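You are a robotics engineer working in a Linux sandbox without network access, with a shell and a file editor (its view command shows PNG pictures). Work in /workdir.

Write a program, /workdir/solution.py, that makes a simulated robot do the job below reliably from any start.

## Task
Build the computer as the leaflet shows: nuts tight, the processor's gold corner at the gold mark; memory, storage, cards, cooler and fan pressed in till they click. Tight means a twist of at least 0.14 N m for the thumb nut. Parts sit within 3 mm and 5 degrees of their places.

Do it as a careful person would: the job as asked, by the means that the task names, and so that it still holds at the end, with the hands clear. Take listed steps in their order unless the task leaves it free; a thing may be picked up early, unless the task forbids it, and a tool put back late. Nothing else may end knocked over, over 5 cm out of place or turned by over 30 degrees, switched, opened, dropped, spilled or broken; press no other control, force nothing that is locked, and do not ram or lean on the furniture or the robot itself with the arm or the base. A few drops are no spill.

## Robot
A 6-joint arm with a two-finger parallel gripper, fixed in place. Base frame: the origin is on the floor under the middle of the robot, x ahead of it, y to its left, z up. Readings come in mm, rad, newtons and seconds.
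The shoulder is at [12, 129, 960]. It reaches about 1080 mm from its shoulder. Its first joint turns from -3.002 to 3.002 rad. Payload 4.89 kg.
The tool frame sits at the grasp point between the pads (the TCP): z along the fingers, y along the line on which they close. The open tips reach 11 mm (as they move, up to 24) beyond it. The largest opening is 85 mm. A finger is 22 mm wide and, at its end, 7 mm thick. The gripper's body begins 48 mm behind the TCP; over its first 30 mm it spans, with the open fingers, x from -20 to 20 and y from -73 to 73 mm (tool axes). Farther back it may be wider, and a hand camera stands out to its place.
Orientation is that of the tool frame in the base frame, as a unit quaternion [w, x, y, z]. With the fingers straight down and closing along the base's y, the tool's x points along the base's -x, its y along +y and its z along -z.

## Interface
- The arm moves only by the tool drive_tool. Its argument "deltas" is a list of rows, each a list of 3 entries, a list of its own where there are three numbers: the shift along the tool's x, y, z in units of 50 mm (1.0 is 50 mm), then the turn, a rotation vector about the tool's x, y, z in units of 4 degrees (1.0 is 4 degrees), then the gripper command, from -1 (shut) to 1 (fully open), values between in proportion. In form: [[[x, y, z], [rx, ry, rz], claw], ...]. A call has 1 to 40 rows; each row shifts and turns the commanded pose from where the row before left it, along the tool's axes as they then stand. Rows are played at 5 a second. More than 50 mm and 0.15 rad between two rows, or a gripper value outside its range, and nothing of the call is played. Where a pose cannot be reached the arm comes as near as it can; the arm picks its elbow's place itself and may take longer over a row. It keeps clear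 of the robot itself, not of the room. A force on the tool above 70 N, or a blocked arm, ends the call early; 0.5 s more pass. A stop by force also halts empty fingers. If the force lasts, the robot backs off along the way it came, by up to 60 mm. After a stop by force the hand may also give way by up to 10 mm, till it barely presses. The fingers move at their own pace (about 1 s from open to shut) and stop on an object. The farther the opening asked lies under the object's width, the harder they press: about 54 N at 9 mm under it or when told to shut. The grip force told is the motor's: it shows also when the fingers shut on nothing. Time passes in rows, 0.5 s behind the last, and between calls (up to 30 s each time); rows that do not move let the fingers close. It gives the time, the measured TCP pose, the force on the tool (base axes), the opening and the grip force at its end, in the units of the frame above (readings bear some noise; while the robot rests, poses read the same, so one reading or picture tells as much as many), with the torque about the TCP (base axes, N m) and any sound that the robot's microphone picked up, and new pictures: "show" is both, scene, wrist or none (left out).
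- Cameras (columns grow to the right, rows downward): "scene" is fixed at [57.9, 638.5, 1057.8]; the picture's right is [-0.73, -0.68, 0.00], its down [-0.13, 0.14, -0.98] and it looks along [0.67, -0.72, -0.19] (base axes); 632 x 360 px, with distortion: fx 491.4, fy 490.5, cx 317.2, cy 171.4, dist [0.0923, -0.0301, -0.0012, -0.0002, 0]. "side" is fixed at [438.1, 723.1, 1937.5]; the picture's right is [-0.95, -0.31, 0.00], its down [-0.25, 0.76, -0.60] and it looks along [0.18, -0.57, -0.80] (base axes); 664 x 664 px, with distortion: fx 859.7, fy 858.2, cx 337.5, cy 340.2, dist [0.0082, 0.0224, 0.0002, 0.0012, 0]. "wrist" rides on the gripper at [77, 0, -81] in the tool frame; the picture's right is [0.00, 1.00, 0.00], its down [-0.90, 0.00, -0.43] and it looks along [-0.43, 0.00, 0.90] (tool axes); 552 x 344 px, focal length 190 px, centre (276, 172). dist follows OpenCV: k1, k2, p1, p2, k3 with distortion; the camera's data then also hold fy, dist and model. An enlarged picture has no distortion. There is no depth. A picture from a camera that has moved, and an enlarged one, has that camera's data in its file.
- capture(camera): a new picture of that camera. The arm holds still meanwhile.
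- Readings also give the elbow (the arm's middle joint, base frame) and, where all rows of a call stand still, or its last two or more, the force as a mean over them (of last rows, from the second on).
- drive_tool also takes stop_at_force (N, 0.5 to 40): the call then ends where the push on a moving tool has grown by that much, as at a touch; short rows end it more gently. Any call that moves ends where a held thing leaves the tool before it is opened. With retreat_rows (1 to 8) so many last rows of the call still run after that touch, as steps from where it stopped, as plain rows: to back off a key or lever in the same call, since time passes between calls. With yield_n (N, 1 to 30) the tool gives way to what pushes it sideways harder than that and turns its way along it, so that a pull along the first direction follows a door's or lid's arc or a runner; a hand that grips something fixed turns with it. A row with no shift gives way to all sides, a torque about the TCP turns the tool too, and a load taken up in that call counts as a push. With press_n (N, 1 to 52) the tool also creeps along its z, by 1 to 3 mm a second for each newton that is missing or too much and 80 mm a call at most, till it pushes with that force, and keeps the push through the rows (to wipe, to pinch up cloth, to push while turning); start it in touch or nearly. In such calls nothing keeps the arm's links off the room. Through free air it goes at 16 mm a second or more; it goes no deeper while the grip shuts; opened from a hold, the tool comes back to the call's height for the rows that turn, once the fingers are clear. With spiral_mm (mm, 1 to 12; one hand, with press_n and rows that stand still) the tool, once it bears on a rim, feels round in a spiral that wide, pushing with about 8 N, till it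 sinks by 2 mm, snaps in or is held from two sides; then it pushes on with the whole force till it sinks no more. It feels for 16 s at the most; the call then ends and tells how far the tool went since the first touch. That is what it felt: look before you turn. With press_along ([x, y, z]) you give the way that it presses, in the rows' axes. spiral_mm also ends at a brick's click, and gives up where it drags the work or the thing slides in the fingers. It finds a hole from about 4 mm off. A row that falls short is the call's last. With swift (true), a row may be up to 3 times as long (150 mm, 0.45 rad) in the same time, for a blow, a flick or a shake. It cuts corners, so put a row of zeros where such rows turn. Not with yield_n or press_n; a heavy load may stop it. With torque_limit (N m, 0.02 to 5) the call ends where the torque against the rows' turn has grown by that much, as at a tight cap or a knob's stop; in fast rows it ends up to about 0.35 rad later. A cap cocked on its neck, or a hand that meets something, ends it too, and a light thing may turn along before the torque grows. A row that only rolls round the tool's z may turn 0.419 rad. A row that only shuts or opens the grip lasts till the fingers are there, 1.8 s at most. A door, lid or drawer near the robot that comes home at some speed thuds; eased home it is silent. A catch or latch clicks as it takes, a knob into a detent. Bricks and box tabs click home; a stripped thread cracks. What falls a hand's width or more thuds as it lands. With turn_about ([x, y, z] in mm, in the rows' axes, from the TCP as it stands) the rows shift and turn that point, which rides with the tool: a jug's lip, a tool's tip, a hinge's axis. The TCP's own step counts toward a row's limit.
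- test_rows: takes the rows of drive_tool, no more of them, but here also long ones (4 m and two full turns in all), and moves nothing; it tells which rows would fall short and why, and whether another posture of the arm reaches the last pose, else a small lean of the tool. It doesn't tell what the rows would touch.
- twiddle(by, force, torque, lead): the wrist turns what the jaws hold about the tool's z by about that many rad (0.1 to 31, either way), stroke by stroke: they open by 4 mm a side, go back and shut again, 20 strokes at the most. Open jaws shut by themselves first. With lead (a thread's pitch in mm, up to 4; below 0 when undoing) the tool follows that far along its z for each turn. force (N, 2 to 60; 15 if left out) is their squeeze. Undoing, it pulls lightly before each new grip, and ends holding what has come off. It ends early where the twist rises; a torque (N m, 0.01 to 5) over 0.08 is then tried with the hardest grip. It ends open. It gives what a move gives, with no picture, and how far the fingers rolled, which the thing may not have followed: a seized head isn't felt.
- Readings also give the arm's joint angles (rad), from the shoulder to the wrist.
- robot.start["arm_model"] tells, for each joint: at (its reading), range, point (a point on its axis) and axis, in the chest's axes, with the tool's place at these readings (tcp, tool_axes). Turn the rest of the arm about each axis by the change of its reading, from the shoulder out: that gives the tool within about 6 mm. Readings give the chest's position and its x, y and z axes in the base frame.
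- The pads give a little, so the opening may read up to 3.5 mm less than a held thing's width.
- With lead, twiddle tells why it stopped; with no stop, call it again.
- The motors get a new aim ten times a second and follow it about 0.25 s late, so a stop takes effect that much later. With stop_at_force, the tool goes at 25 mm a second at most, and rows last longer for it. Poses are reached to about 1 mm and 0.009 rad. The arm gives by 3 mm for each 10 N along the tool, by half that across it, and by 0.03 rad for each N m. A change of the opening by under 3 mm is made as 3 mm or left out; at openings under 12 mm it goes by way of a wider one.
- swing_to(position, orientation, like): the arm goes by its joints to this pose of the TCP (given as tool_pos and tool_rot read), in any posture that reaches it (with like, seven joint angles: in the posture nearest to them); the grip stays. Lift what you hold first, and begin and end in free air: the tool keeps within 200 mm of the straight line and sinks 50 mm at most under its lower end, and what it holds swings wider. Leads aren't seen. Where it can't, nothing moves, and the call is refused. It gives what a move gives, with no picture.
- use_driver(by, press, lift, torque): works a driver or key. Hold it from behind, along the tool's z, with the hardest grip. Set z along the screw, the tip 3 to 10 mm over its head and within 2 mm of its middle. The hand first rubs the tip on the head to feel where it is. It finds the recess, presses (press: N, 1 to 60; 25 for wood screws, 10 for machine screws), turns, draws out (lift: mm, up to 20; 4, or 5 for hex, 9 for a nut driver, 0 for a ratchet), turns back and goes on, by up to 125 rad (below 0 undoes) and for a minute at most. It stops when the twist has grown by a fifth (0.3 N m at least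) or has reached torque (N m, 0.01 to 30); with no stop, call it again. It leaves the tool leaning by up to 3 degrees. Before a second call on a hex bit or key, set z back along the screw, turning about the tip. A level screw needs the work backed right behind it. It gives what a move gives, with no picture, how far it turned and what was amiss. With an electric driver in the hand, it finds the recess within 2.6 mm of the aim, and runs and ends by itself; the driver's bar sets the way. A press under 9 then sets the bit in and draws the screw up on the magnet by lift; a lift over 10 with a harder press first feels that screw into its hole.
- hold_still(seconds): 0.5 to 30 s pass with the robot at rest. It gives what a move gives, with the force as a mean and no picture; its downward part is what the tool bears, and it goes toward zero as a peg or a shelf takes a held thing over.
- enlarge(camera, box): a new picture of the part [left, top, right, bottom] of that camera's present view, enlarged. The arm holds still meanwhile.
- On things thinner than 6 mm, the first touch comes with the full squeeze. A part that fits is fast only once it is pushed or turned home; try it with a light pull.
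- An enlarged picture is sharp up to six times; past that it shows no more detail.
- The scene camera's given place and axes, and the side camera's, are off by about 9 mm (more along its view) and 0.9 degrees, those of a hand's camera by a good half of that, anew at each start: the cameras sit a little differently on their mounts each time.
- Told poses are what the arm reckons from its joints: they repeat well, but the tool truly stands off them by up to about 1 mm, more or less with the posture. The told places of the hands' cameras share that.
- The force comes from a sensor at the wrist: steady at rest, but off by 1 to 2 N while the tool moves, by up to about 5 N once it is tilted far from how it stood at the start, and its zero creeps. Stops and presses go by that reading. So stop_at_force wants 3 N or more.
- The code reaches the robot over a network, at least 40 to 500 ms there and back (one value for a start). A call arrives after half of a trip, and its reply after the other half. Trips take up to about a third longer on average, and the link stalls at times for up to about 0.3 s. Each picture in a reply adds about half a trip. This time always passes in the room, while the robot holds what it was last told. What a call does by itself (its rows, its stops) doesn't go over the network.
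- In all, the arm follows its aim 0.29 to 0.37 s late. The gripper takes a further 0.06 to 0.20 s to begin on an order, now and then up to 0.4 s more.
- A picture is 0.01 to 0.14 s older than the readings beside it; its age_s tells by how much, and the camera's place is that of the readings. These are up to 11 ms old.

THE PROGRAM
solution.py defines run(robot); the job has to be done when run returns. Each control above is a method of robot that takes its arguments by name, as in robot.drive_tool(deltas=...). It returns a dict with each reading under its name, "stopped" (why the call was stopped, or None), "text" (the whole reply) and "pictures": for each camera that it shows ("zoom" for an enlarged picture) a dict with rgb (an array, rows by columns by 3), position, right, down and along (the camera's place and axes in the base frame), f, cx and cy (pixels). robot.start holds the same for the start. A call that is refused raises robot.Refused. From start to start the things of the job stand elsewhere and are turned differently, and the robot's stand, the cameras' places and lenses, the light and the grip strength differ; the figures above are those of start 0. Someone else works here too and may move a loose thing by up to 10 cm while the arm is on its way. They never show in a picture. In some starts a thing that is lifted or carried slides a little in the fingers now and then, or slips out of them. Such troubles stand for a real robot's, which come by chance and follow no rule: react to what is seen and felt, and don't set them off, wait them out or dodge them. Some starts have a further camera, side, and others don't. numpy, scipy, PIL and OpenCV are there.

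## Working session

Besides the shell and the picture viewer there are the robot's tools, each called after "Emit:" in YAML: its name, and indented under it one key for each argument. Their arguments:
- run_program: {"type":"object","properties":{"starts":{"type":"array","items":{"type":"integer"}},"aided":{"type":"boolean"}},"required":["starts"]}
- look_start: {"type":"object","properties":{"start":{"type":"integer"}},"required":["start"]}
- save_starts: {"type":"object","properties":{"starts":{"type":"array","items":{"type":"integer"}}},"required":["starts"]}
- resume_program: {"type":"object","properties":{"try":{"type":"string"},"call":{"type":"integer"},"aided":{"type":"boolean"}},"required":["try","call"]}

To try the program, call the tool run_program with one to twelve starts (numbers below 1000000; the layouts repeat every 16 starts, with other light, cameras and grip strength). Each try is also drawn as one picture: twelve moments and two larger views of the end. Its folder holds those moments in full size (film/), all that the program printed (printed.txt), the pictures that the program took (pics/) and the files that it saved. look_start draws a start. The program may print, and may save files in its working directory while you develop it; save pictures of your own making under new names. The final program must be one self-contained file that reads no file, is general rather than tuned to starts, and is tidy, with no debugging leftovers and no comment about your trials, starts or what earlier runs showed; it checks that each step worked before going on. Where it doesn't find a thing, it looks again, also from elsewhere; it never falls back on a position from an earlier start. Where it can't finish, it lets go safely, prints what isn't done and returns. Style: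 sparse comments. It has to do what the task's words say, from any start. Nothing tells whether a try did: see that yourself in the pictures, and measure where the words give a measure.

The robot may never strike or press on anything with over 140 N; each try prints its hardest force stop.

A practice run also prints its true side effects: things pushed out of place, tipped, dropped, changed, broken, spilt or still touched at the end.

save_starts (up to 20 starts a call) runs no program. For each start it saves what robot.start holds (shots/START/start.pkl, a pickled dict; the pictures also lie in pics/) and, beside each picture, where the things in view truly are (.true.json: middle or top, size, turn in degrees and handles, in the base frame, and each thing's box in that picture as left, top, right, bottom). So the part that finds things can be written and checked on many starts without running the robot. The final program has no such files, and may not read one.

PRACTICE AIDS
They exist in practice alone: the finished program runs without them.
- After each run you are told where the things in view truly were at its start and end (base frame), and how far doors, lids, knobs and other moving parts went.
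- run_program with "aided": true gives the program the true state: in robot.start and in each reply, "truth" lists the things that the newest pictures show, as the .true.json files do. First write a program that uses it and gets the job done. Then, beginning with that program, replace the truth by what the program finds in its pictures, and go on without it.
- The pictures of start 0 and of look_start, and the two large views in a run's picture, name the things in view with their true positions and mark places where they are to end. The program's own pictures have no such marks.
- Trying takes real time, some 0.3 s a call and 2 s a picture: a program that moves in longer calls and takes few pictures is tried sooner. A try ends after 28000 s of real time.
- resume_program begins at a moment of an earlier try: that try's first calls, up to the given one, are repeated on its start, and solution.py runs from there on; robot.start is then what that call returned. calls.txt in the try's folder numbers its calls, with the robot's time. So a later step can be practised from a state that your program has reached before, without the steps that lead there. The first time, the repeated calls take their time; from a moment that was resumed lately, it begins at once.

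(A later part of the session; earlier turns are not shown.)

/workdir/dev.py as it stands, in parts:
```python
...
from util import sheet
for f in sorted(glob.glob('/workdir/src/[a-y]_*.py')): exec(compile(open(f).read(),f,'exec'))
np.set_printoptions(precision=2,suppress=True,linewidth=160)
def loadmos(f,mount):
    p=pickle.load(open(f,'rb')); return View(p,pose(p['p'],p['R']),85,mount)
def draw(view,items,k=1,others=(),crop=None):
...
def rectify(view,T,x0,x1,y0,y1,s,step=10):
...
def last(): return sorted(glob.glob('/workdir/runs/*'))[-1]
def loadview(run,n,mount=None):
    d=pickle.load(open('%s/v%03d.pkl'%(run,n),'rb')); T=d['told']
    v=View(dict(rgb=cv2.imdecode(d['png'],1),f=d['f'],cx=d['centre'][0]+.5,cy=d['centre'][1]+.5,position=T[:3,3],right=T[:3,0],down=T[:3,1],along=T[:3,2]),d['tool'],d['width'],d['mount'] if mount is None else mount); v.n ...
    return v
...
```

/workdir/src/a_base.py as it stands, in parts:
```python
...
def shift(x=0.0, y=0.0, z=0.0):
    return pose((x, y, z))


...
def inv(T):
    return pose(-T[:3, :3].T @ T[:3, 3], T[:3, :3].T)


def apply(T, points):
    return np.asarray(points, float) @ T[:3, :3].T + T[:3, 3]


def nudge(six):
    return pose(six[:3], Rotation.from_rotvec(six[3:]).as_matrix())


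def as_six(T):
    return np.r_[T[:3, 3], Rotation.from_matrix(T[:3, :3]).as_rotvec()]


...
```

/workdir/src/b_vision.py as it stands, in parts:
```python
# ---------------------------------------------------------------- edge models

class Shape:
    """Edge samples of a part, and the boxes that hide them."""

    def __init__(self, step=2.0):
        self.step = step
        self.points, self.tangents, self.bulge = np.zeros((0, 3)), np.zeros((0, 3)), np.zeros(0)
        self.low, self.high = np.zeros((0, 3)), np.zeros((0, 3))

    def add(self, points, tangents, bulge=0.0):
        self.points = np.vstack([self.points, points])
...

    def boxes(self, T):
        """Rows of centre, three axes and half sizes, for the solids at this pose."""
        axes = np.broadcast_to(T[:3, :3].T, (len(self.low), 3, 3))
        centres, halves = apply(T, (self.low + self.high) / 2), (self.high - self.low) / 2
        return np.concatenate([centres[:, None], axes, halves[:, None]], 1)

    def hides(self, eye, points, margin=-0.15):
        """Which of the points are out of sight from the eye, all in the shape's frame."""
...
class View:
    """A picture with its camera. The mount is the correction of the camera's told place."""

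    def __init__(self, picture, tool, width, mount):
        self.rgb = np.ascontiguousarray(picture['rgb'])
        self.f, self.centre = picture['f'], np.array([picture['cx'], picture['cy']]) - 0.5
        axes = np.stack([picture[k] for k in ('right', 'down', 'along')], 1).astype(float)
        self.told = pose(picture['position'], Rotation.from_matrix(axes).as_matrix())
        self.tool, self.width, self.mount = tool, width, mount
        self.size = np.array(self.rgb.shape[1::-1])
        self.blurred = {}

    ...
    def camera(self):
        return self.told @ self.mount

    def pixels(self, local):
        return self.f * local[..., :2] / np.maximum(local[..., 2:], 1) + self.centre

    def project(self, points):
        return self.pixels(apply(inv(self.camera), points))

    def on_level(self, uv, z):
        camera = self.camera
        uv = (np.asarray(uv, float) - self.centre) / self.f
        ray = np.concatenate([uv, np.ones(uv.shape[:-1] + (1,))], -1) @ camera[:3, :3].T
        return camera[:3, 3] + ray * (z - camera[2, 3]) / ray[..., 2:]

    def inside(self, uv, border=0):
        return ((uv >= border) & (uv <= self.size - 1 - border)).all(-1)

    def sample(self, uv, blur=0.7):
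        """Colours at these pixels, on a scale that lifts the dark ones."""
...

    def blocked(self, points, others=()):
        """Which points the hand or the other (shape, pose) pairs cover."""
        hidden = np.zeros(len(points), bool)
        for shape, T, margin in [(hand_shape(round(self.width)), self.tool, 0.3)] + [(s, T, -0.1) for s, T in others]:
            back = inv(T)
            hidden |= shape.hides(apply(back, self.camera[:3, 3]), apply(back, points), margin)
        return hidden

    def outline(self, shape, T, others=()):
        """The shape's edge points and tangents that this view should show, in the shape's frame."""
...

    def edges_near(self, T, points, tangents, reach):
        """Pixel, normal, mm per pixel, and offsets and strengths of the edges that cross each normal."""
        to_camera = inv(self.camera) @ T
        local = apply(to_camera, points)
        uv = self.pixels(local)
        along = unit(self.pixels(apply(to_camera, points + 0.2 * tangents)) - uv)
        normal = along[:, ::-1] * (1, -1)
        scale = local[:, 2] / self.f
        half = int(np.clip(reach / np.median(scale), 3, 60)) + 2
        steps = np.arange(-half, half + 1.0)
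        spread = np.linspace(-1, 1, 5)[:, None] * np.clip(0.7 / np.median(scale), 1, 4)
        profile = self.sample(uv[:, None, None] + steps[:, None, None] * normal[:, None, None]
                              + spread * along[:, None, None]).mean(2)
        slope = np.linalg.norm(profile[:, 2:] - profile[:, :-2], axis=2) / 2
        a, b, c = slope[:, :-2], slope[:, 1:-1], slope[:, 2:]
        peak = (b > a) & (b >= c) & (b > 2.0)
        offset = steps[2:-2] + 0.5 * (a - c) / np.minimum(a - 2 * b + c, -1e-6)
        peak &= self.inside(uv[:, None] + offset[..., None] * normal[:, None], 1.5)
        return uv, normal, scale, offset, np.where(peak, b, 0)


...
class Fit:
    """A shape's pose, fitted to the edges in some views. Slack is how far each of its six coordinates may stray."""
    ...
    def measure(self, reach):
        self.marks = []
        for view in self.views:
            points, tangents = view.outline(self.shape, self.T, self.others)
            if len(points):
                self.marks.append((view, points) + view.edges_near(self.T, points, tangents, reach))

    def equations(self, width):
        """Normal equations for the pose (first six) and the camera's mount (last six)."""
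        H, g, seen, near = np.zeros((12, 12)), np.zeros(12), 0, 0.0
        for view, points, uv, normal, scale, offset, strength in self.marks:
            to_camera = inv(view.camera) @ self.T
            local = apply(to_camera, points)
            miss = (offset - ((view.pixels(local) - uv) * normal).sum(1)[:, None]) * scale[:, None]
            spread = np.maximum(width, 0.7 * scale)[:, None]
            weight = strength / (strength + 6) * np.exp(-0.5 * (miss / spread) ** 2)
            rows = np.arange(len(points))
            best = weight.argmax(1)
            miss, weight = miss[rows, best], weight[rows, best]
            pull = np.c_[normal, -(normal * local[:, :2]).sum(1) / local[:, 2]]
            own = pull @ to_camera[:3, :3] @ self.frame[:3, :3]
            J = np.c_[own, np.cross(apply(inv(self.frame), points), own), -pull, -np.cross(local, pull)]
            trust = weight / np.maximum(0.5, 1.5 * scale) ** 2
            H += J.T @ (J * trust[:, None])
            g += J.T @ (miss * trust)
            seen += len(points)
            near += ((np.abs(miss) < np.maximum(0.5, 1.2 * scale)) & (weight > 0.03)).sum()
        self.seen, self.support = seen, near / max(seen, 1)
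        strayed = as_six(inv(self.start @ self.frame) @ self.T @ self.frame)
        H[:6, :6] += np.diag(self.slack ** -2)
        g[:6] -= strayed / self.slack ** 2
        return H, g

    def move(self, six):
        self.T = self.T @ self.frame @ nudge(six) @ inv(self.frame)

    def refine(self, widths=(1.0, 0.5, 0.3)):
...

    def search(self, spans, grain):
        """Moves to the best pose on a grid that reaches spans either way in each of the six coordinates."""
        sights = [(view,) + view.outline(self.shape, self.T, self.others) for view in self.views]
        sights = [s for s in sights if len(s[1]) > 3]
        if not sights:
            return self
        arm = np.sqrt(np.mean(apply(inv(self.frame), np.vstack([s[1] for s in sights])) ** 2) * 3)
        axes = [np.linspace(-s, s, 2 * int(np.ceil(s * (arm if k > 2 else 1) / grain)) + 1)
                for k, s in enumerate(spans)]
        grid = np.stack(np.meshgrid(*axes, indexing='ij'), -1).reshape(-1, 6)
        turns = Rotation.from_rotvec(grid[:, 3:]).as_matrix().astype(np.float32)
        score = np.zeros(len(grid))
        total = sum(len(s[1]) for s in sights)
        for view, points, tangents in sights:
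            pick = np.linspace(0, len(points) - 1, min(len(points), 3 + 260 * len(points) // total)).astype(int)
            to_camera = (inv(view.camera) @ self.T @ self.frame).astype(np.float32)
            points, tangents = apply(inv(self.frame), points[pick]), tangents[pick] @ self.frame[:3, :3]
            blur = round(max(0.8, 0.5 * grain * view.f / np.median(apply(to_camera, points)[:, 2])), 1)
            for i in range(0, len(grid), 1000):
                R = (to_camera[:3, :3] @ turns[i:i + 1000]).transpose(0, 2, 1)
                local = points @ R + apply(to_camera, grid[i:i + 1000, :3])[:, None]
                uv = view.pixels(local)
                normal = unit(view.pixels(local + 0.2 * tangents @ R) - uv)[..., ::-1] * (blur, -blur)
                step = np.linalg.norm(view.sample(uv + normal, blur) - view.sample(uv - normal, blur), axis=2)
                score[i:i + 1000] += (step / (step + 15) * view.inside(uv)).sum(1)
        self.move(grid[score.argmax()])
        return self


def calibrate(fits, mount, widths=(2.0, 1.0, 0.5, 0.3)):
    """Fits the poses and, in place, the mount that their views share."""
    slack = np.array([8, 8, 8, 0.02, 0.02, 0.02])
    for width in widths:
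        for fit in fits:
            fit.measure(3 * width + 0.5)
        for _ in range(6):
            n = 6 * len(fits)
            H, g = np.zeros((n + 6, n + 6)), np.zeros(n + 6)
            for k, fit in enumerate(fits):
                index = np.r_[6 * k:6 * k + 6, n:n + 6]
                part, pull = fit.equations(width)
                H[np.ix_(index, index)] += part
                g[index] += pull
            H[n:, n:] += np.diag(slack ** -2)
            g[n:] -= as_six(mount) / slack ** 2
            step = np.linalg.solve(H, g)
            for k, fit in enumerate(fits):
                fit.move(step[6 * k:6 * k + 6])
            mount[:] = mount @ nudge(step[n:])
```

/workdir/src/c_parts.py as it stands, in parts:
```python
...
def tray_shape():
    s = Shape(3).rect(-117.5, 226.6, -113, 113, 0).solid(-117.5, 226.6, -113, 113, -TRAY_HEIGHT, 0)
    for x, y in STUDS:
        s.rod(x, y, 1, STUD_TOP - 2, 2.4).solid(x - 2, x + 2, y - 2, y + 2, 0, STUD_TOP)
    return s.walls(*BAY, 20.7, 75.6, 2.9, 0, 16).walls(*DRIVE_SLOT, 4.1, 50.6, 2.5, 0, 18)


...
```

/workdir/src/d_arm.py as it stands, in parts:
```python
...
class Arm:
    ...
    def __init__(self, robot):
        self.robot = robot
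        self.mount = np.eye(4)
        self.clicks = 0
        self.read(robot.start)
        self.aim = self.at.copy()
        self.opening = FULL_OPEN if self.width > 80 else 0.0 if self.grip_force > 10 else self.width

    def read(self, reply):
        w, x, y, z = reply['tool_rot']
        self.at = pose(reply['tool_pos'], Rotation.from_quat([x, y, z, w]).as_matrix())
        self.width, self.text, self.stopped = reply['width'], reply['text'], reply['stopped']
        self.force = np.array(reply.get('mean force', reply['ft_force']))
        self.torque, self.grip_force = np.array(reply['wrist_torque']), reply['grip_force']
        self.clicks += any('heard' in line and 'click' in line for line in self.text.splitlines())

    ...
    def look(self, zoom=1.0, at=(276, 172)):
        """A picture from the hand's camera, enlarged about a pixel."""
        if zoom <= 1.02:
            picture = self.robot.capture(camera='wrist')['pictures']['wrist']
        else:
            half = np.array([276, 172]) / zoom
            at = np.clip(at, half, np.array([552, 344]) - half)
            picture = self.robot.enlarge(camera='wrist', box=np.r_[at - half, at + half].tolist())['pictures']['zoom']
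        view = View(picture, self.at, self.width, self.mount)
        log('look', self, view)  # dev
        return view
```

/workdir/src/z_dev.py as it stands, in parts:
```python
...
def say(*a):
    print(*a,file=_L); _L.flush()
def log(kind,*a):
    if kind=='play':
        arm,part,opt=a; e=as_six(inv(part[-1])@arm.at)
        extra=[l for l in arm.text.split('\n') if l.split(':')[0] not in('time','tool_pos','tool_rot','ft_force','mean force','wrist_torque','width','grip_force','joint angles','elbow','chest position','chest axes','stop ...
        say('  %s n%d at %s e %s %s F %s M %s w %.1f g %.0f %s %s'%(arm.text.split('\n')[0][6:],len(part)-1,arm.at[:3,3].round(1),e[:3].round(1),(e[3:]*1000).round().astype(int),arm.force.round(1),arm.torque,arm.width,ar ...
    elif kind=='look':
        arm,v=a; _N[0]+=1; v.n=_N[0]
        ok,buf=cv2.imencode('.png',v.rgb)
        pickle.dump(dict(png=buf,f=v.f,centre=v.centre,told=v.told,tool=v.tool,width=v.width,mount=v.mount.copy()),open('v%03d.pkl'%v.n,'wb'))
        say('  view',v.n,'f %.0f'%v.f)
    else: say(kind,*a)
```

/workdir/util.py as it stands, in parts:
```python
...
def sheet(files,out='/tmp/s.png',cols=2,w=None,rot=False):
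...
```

View /tmp/s.png

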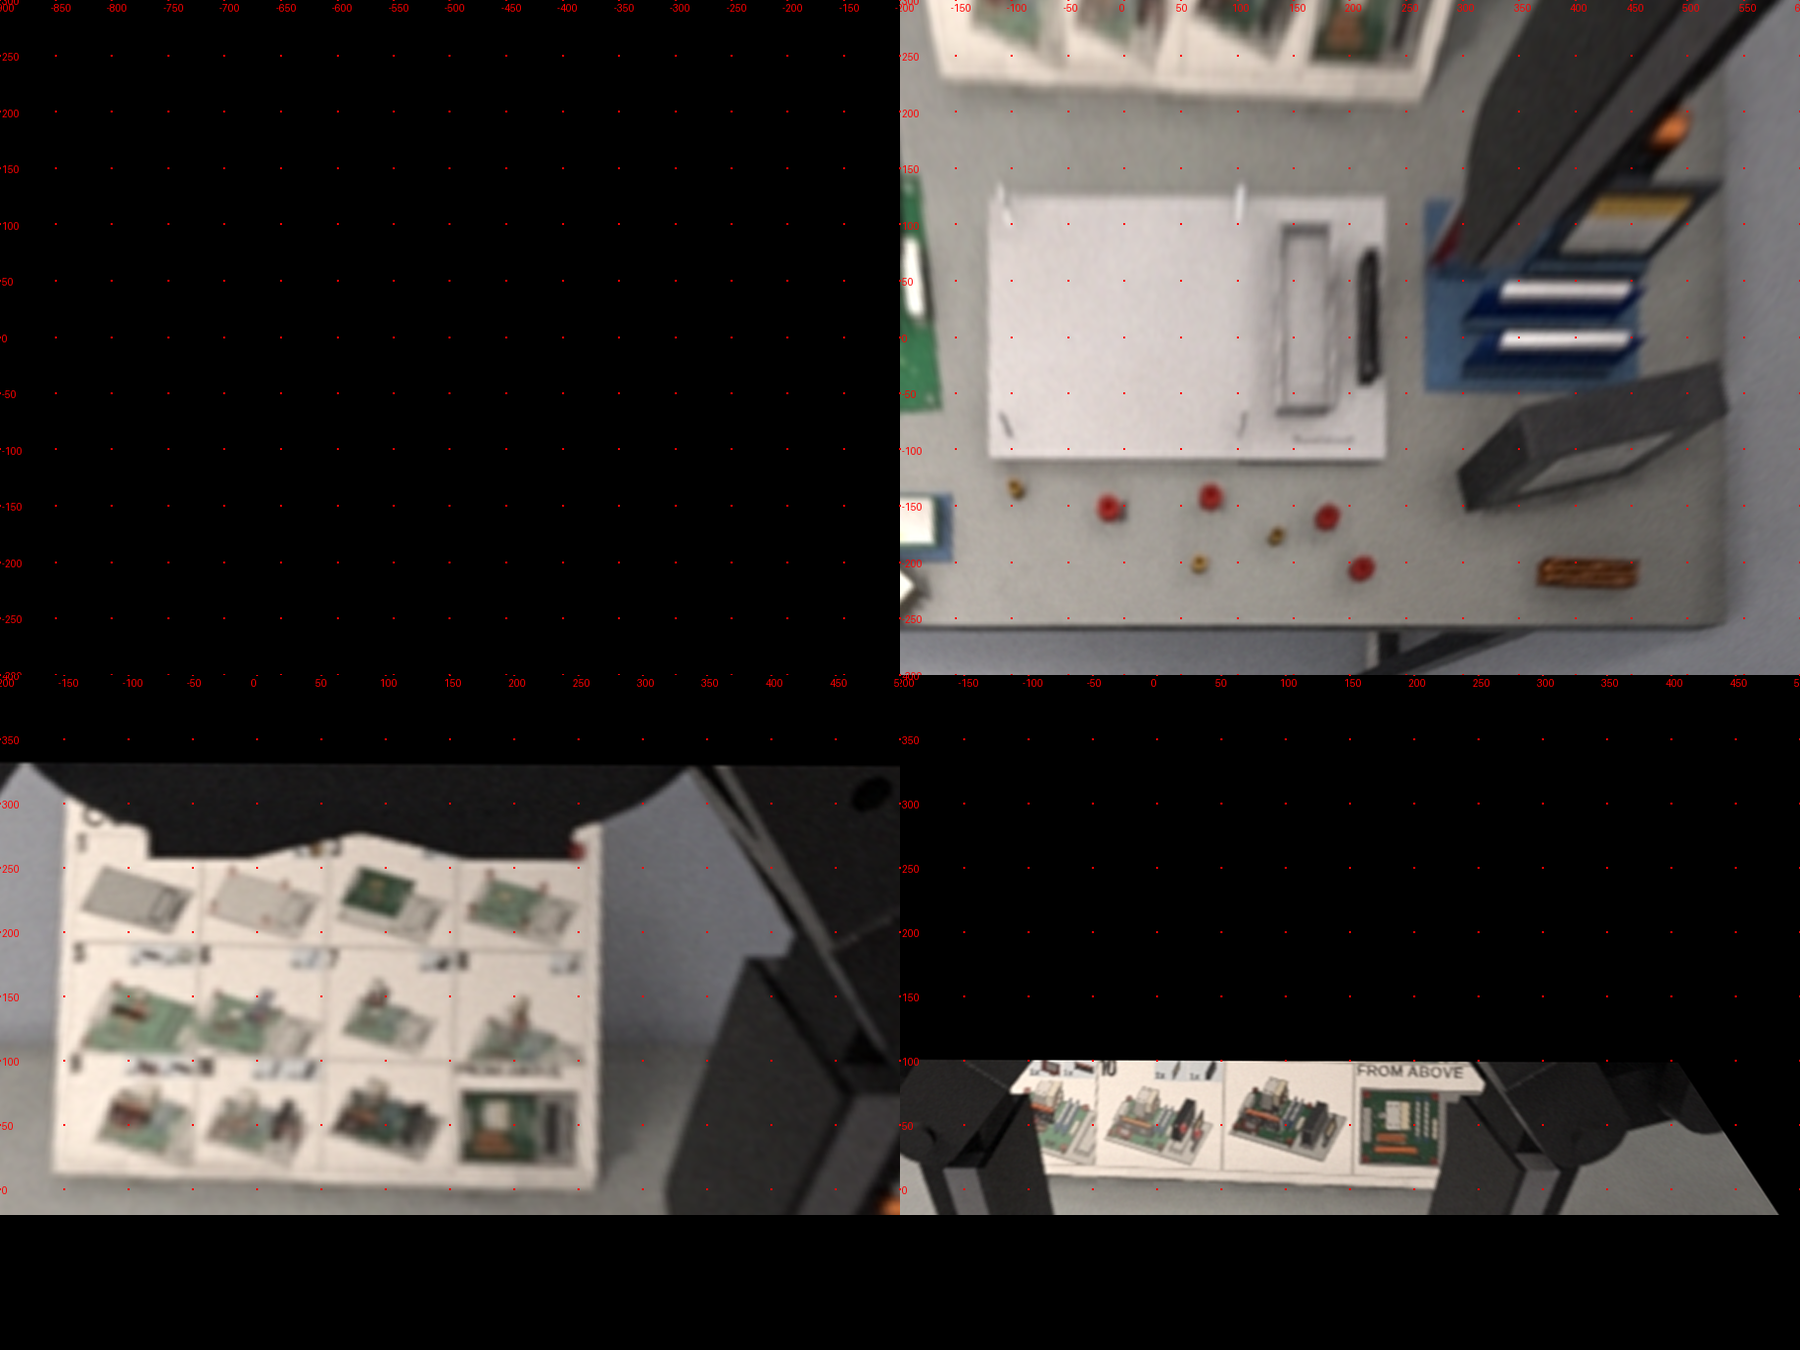

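```bash
cd /workdir; python3 - <<'E'
from dev import *
ims=[]
for s in [0,1,2,3,4,5,6,7,8,9,12,14]:
    run='runs/007_start%d'%s; tr=pickle.load(open(run+'/tray.pkl','rb')); mount=np.eye(4)
    V={n:loadview(run,n,mount) for n in range(1,13)}
    f=Fit(tray_shape(),tr,[V[n] for n in(5,6,7,9,10,11,12)],(20,20,5,.005,.005,.05)); f.search((10,10,0,0,0,.02),3); calibrate([f],mount,(4,2,1,.5,.3)); print(s,as_six(mount)*[1,1,1,1e3,1e3,1e3],as_six(inv(tr)@f.T)*[1,1,1,1e3,1e3,1e3],round(f.support,2))
    D=f.T@shift(z=-10); pickle.dump((mount,f.T),open('cal/s%d.pkl'%s,'wb'))
    ims.append(np.hstack([rectify(V[8],D,-650,-300,0,300,.8,50),rectify(V[7],D,-300,50,0,300,.8,50),rectify(V[6],D,50,450,0,300,.8,50)]))
sheet(ims,'/tmp/s.png',2)
E
```

```text
0 [ 5.61  3.52  2.12  0.03  0.67 -0.4 ] [-1.19 -0.91 -1.26 -0.56 -0.61  0.79] 0.9
1 [ 3.77  0.14 -6.04 -5.71 -5.26  2.75] [-0.19 -0.48 -0.44 -0.96 -0.85 -0.11] 0.89
2 [ 3.18  4.23 -0.33 -5.09 -4.86  0.13] [-0.61 -0.67 -0.36 -1.25 -1.67  0.03] 0.91
3 [-6.63 -2.46  6.31 -4.53  4.33 -4.33] [-0.53 -0.28 -0.68 -0.07 -1.74 -0.5 ] 0.92
4 [-2.34  5.54 -0.72  2.88  9.4  -1.93] [-1.78 -0.77 -0.41 -0.31 -0.35  0.47] 0.88
5 [-0.19  2.42 -2.29 -1.27 -6.03  0.95] [-2.29 -0.21 -0.21 -0.87 -1.17  0.86] 0.9
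6 [ 1.43  1.99 -2.58  5.22 -5.71  3.12] [-7.36  8.14 -1.6  -0.13 -1.36 -0.07] 0.73
7 [ 0.26 -4.39  1.59  7.23  8.05 -3.5 ] [ 1.28  0.24 -7.11 -5.56 -0.44 -0.81] 0.82
8 [  1.41   1.21  -4.85 -10.57  -6.14   5.53] [-0.38  1.06  0.01  1.53 -1.13 -0.6 ] 0.91
9 [-3.72 -0.78  1.64 -1.44  0.11  4.44] [-2.25  1.   -1.12 -0.07 -0.45 -0.37] 0.91
12 [-1.35 -0.47  4.89 -2.79  3.77 -0.7 ] [ 3.56 -3.81 -3.42 -2.7  -0.69  0.6 ] 0.72
14 [ 1.46  0.4  -2.93 -2.64  7.31 -1.89] [ 0.15  0.43 -0.66 -0.57 -1.59 -0.94] 0.91
```

View /tmp/s.png

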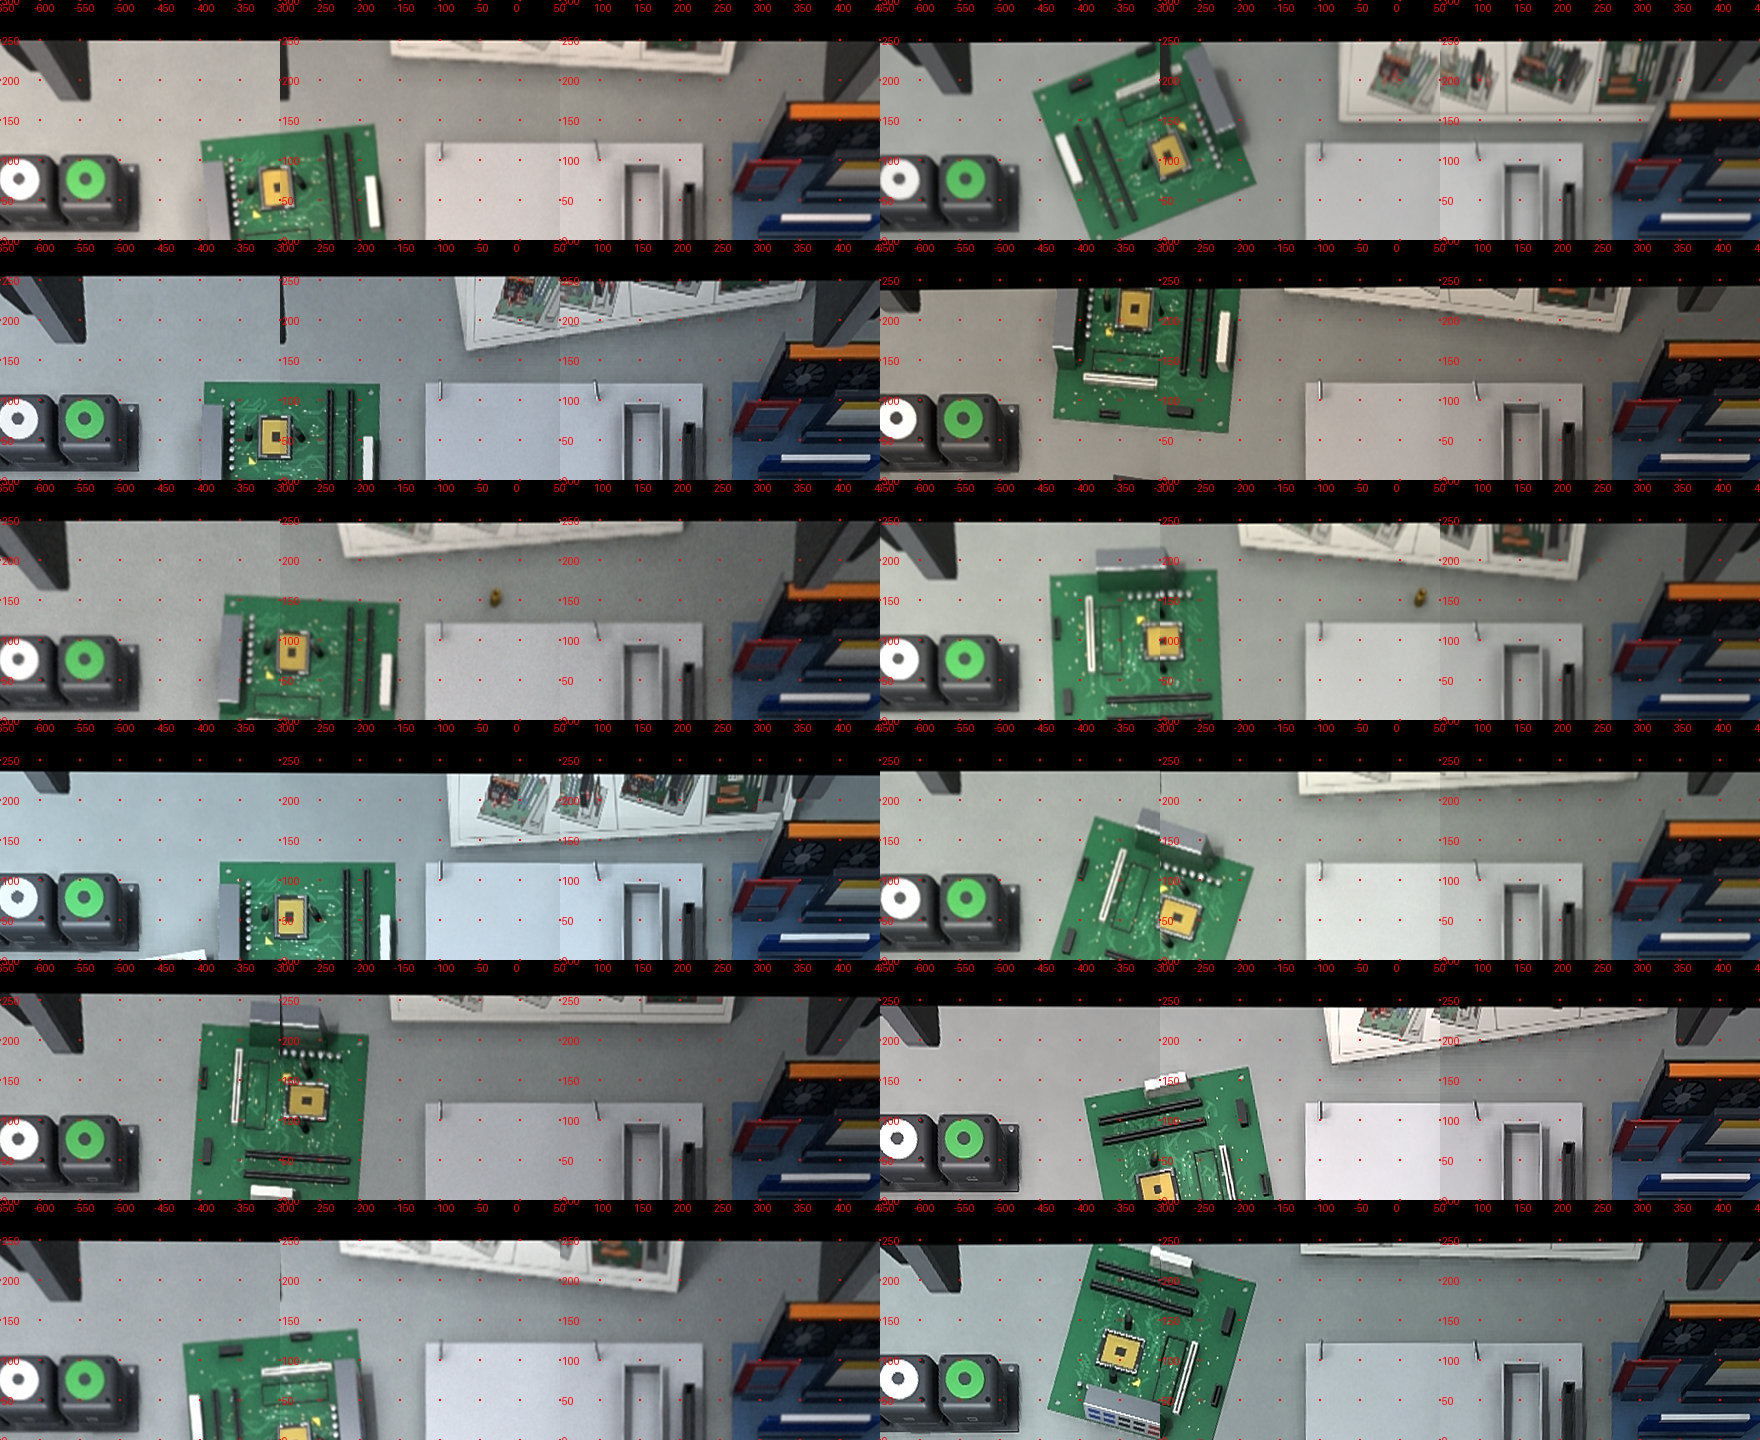

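```bash
cd /workdir; python3 - <<'E'
s=open('src/b_vision.py').read()
s=s.replace('''    """Edge samples of a part, and the boxes that hide them."""''','''    """Edge samples of a part, spots of known colour, and the boxes that make up its body."""''')
s=s.replace('''        self.low, self.high = np.zeros((0, 3)), np.zeros((0, 3))
''','''        self.low, self.high = np.zeros((0, 3)), np.zeros((0, 3))
        self.spots, self.colours = np.zeros((0, 3)), np.zeros(0, int)
''')
s=s.replace('''    def boxes(self''','''    def paint(self, colour, xs, ys, zs):
        spots = np.stack(np.meshgrid(xs, ys, zs), -1).reshape(-1, 3)
        self.spots, self.colours = np.vstack([self.spots, spots]), np.r_[self.colours, np.full(len(spots), colour)]
        return self

    def boxes(self''')
s=s.replace('''class Shape:''','''RED, BROWN, COPPER, GOLD, GREEN, BLUE, DARK, PALE = range(8)


class Shape:''').replace("edge models\n\n","models and pictures\n\n")
s=s.replace('''    """A picture with its camera. The mount is the correction of the camera's told place."""

    def __init__(self, picture, tool, width, mount):''','''    """A picture with its camera. The mount corrects the camera's told place, white its colour cast."""

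    def __init__(self, picture, tool, width, mount, white):''').replace("self.tool, self.width, self.mount = tool, width, mount","self.tool, self.width, self.mount, self.white = tool, width, mount, white")
s=s.replace('''    def blocked(self''','''    @functools.cached_property
    def masks(self):
        rgb = cv2.GaussianBlur(self.rgb / (255 * self.white), (0, 0), 0.7).astype(np.float32)
        hue, rich, bright = cv2.split(cv2.cvtColor(rgb, cv2.COLOR_RGB2HSV))
        hue, usual = (hue + 30) % 360 - 30, np.percentile(bright, 65)
        rich = rich * (bright > 0.06)
        bands = [(-20, 6, 0.3), (2, 17, 0.3), (12, 35, 0.35), (33, 68, 0.22), (100, 175, 0.22), (190, 250, 0.28)]
        masks = [(hue > low) & (hue < high) & (rich > least) for low, high, least in bands]
        return np.array(masks + [(bright < 0.72 * usual) & (rich < 0.4), (bright > 0.95 * usual) & (rich < 0.25)])

    def coloured(self, uv, colours):
        u, v = np.moveaxis(np.clip(np.rint(uv), 0, self.size - 1).astype(int), -1, 0)
        return self.masks[colours, v, u] & self.inside(uv)

    def blobs(self, colour, level, least, most):
        """Middles, on that level, of the patches of a colour whose area lies between least and most."""
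        mask = self.masks[colour].astype(np.uint8)
        scale = (self.camera[2, 3] - level) / self.f
        kernel = np.ones((1 + 2 * int(np.sqrt(least) / scale / 8),) * 2, np.uint8)
        mask = cv2.morphologyEx(cv2.morphologyEx(mask, cv2.MORPH_CLOSE, kernel), cv2.MORPH_OPEN, kernel)
        found = []
        for contour in cv2.findContours(mask, cv2.RETR_LIST, cv2.CHAIN_APPROX_NONE)[0]:
            if len(contour) < 5 or cv2.contourArea(contour, True) > 0:
                continue
            rim = self.on_level(contour[:, 0], level)
            if np.all((rim - self.camera[:3, 3]) @ self.camera[:3, 2] > 0):
                middle, sides, _ = cv2.minAreaRect(rim[:, :2].astype(np.float32))
                if least < (sides[0] + scale) * (sides[1] + scale) < most:
                    found.append(np.r_[middle, level])
        return found

    def blocked(self''')
s=s.replace('''    def edges_near(self''','''    def spots(self, shape, T, others=()):
        """The shape's coloured spots that this view should show, and their colours."""
        local = apply(inv(self.camera) @ T, shape.spots)
        keep = self.inside(self.pixels(local), 2) & (local[:, 2] > 20)
        keep &= ~shape.hides(apply(inv(T), self.camera[:3, 3]), shape.spots)
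        keep &= ~self.blocked(apply(T, shape.spots), others)
        return shape.spots[keep], shape.colours[keep]

    def edges_near(self''')
a=s.index("    def search(self"); b=s.index("def calibrate")
s=s[:a]+'''    def colour_match(self):
        hits = [view.coloured(view.project(apply(self.T, spots)), colours)
                for view in self.views for spots, colours in [view.spots(self.shape, self.T, self.others)]]
        return (np.concatenate(hits).sum() + 0.5) / (sum(map(len, hits)) + 1)

    def search(self, spans, grain):
        """Moves to the best pose on a grid that reaches spans either way in each of the six coordinates."""
        self.score = 0.0
        sights = [(view, *view.outline(self.shape, self.T, self.others), *view.spots(self.shape, self.T, self.others))
                  for view in self.views]
        sights = [s for s in sights if len(s[1]) > 3]
        if not sights:
            return self
        arm = np.sqrt(np.mean(apply(inv(self.frame), np.vstack([s[1] for s in sights])) ** 2) * 3)
        axes = [np.linspace(-s, s, 2 * int(np.ceil(s * (arm if k > 2 else 1) / grain)) + 1)
                for k, s in enumerate(spans)]
        grid = np.stack(np.meshgrid(*axes, indexing='ij'), -1).reshape(-1, 6).astype(np.float32)
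        turns = Rotation.from_rotvec(grid[:, 3:]).as_matrix().astype(np.float32)
        edges, colour = np.zeros((2, len(grid)))
        total, used, painted = sum(len(s[1]) for s in sights), 0, 0
        for view, points, tangents, spots, colours in sights:
            pick = np.linspace(0, len(points) - 1, min(len(points), 3 + 200 * len(points) // total)).astype(int)
            used, painted = used + len(pick), painted + len(spots)
            to_camera = (inv(view.camera) @ self.T @ self.frame).astype(np.float32)
            points, spots = (apply(inv(self.frame), p).astype(np.float32) for p in (points[pick], spots))
            tangents = (tangents[pick] @ self.frame[:3, :3]).astype(np.float32)
            blur = max(0.8, round(grain * view.f / np.median(apply(to_camera, points)[:, 2])) / 2)
            for i in range(0, len(grid), 500):
                R = (to_camera[:3, :3] @ turns[i:i + 500]).transpose(0, 2, 1)
                origin = (grid[i:i + 500, :3] @ to_camera[:3, :3].T + to_camera[:3, 3])[:, None]
                local = points @ R + origin
                uv = view.pixels(local)
                along = view.pixels(local + tangents @ R) - uv
                normal = along[..., ::-1] * np.float32([blur, -blur]) / np.hypot(along[..., :1], along[..., 1:] + 1e-6)
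                step = view.sample(uv + normal, blur) - view.sample(uv - normal, blur)
                step = np.sqrt(np.einsum('...k,...k', step, step))
                edges[i:i + 500] += (step / (step + 15) * view.inside(uv)).sum(1)
                colour[i:i + 500] += view.coloured(view.pixels(spots @ R + origin), colours).sum(1)
        score = edges / used + 0.4 * colour / (painted + 2)
        self.score = score.max()
        self.move(grid[score.argmax()].astype(float))
        return self


'''+'''def calibrate(fit, mount):
    """Fits the pose and, in place, the mount that the views share. Each view first finds its edges alone."""
    alone = [Fit(fit.shape, fit.T, [view], (20, 20, 10, 0.02, 0.02, 0.03), fit.others) for view in fit.views]
    alone = [f.search((15, 15, 8, 0, 0, 0.015), 3).refine((2, 1, 0.5)) for f in alone]
    fit.marks = [mark for f in alone if f.support > 0.6 for mark in f.marks]
    slack = np.array([8, 8, 8, 0.02, 0.02, 0.02])
    for width in (20, 5, 2, 1, 0.5, 0.3):
        if width < 2:
            fit.measure(3 * width + 0.5)
        for _ in range(6):
            H, g = fit.equations(width)
            H[6:, 6:] += np.diag(slack ** -2)
            g[6:] -= as_six(mount) / slack ** 2
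            step = np.linalg.solve(H, g)
            fit.move(step[:6])
            mount[:] = mount @ nudge(step[6:])
    return fit


'''
s=s.replace("self.f, self.centre = picture['f'], np.array([picture['cx'], picture['cy']]) - 0.5","self.f, self.centre = float(picture['f']), np.float32([picture['cx'], picture['cy']]) - 0.5")
s=s.replace('''        return ((uv >= border) & (uv <= self.size - 1 - border)).all(-1)''','''        u, v, (right, bottom) = uv[..., 0], uv[..., 1], self.size - 1 - border
        return (u >= border) & (v >= border) & (u <= right) & (v <= bottom)''')
s=s.replace("near += ((np.abs(miss) < np.maximum(0.5, 1.2 * scale)) & (weight > 0.03)).sum()","near += (np.minimum(1, weight / 0.3) * (np.abs(miss) < np.maximum(0.5, 1.2 * scale))).sum()")
open('src/b_vision.py','w').write(s)
s=open('src/d_arm.py').read()
s=s.replace("self.mount = np.eye(4)\n","self.mount, self.white = np.eye(4), np.ones(3)\n").replace("View(picture, self.at, self.width, self.mount)","View(picture, self.at, self.width, self.mount, self.white)")
open('src/d_arm.py','w').write(s)
s=open('src/z_dev.py').read()
s=s.replace("mount=v.mount.copy())","mount=v.mount.copy(),white=v.white.copy())")
open('src/z_dev.py','w').write(s)
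s=open('dev.py').read()
s=s.replace("85,mount)","85,mount,np.ones(3))").replace("def loadview(run,n,mount=None)","def loadview(run,n,mount=None,white=None)").replace("d['mount'] if mount is None else mount)","d['mount'] if mount is None else mount,d.get('white',np.ones(3)) if white is None else white)")
s=s.replace("for f in sorted(glob.glob('/workdir/src/[a-y]_*.py'))","def log(*a): pass\ndef say(*a): pass\nfor f in sorted(glob.glob('/workdir/src/[a-y]_*.py'))")
open('dev.py','w').write(s)
E
python3 - <<'E'
from dev import *
for s in [0,1,2,3,4,5,6,7,8,9,12,14]:
    run='runs/007_start%d'%s; tr=pickle.load(open(run+'/tray.pkl','rb')); mount=np.eye(4)
    V={n:loadview(run,n,mount) for n in range(1,13)}; t=time.time()
    f=Fit(tray_shape(),tr@shift(4,-4,0),[V[n] for n in(6,7,9,10,11,12)],(20,20,5,.002,.002,.05)); calibrate(f,mount); print(s,as_six(mount)*[1,1,1,1e3,1e3,1e3],as_six(inv(tr)@f.T)*[1,1,1,1e3,1e3,1e3],round(f.support,2),round(time.time()-t,1))
    pickle.dump((mount,f.T),open('cal/s%d.pkl'%s,'wb'))
E
```

```text
0 [ 5.56  3.53  2.02 -0.01  0.84 -0.35] [-1.15 -0.94 -1.19 -0.27 -0.18  0.87] 0.88 0.7
1 [ 3.85  0.17 -5.94 -5.52 -5.4   2.13] [-0.22 -0.49 -0.52 -0.92 -1.35  0.39] 0.88 0.7
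2 [ 3.17  4.24 -0.42 -5.1  -4.86  0.36] [-0.56 -0.7  -0.28 -0.59 -1.12 -0.09] 0.91 0.7
3 [-6.62 -2.46  6.31 -4.52  4.27 -4.26] [-0.52 -0.27 -0.66 -0.03 -1.6  -0.61] 0.91 0.6
4 [-2.34  5.69 -0.63  3.44  9.76 -3.74] [-1.82 -0.83 -0.48 -0.5  -1.06  2.32] 0.86 0.6
5 [-0.27  2.35 -2.48 -1.6  -5.93  1.79] [-2.22 -0.23 -0.05 -0.41 -0.13  0.19] 0.9 0.6
6 [-4.03 -4.76 -7.42  4.09 -6.63  3.99] [-1.46  0.39 -0.98 -0.41 -1.57 -1.26] 0.9 0.7
7 [ 1.36 -4.18 -5.62  2.44  8.62 -4.  ] [ 0.02 -1.41 -0.57 -0.31 -0.88  0.44] 0.9 0.7
8 [  1.53   1.26  -4.68 -10.36  -6.46   5.31] [-0.44  1.1  -0.1   0.96 -1.83 -0.69] 0.9 0.7
9 [-3.76 -0.75  1.6  -1.34  0.28  4.17] [-2.23  0.97 -1.09  0.05 -0.3  -0.03] 0.91 0.7
12 [ 2.8   3.77  3.27 -4.69  4.27 -0.35] [-0.81 -0.23  0.21  0.5  -0.14  0.65] 0.9 0.7
14 [ 1.51  0.44 -2.84 -2.43  7.21 -2.27] [ 0.12  0.43 -0.72 -0.57 -1.88 -0.71] 0.91 0.7
```

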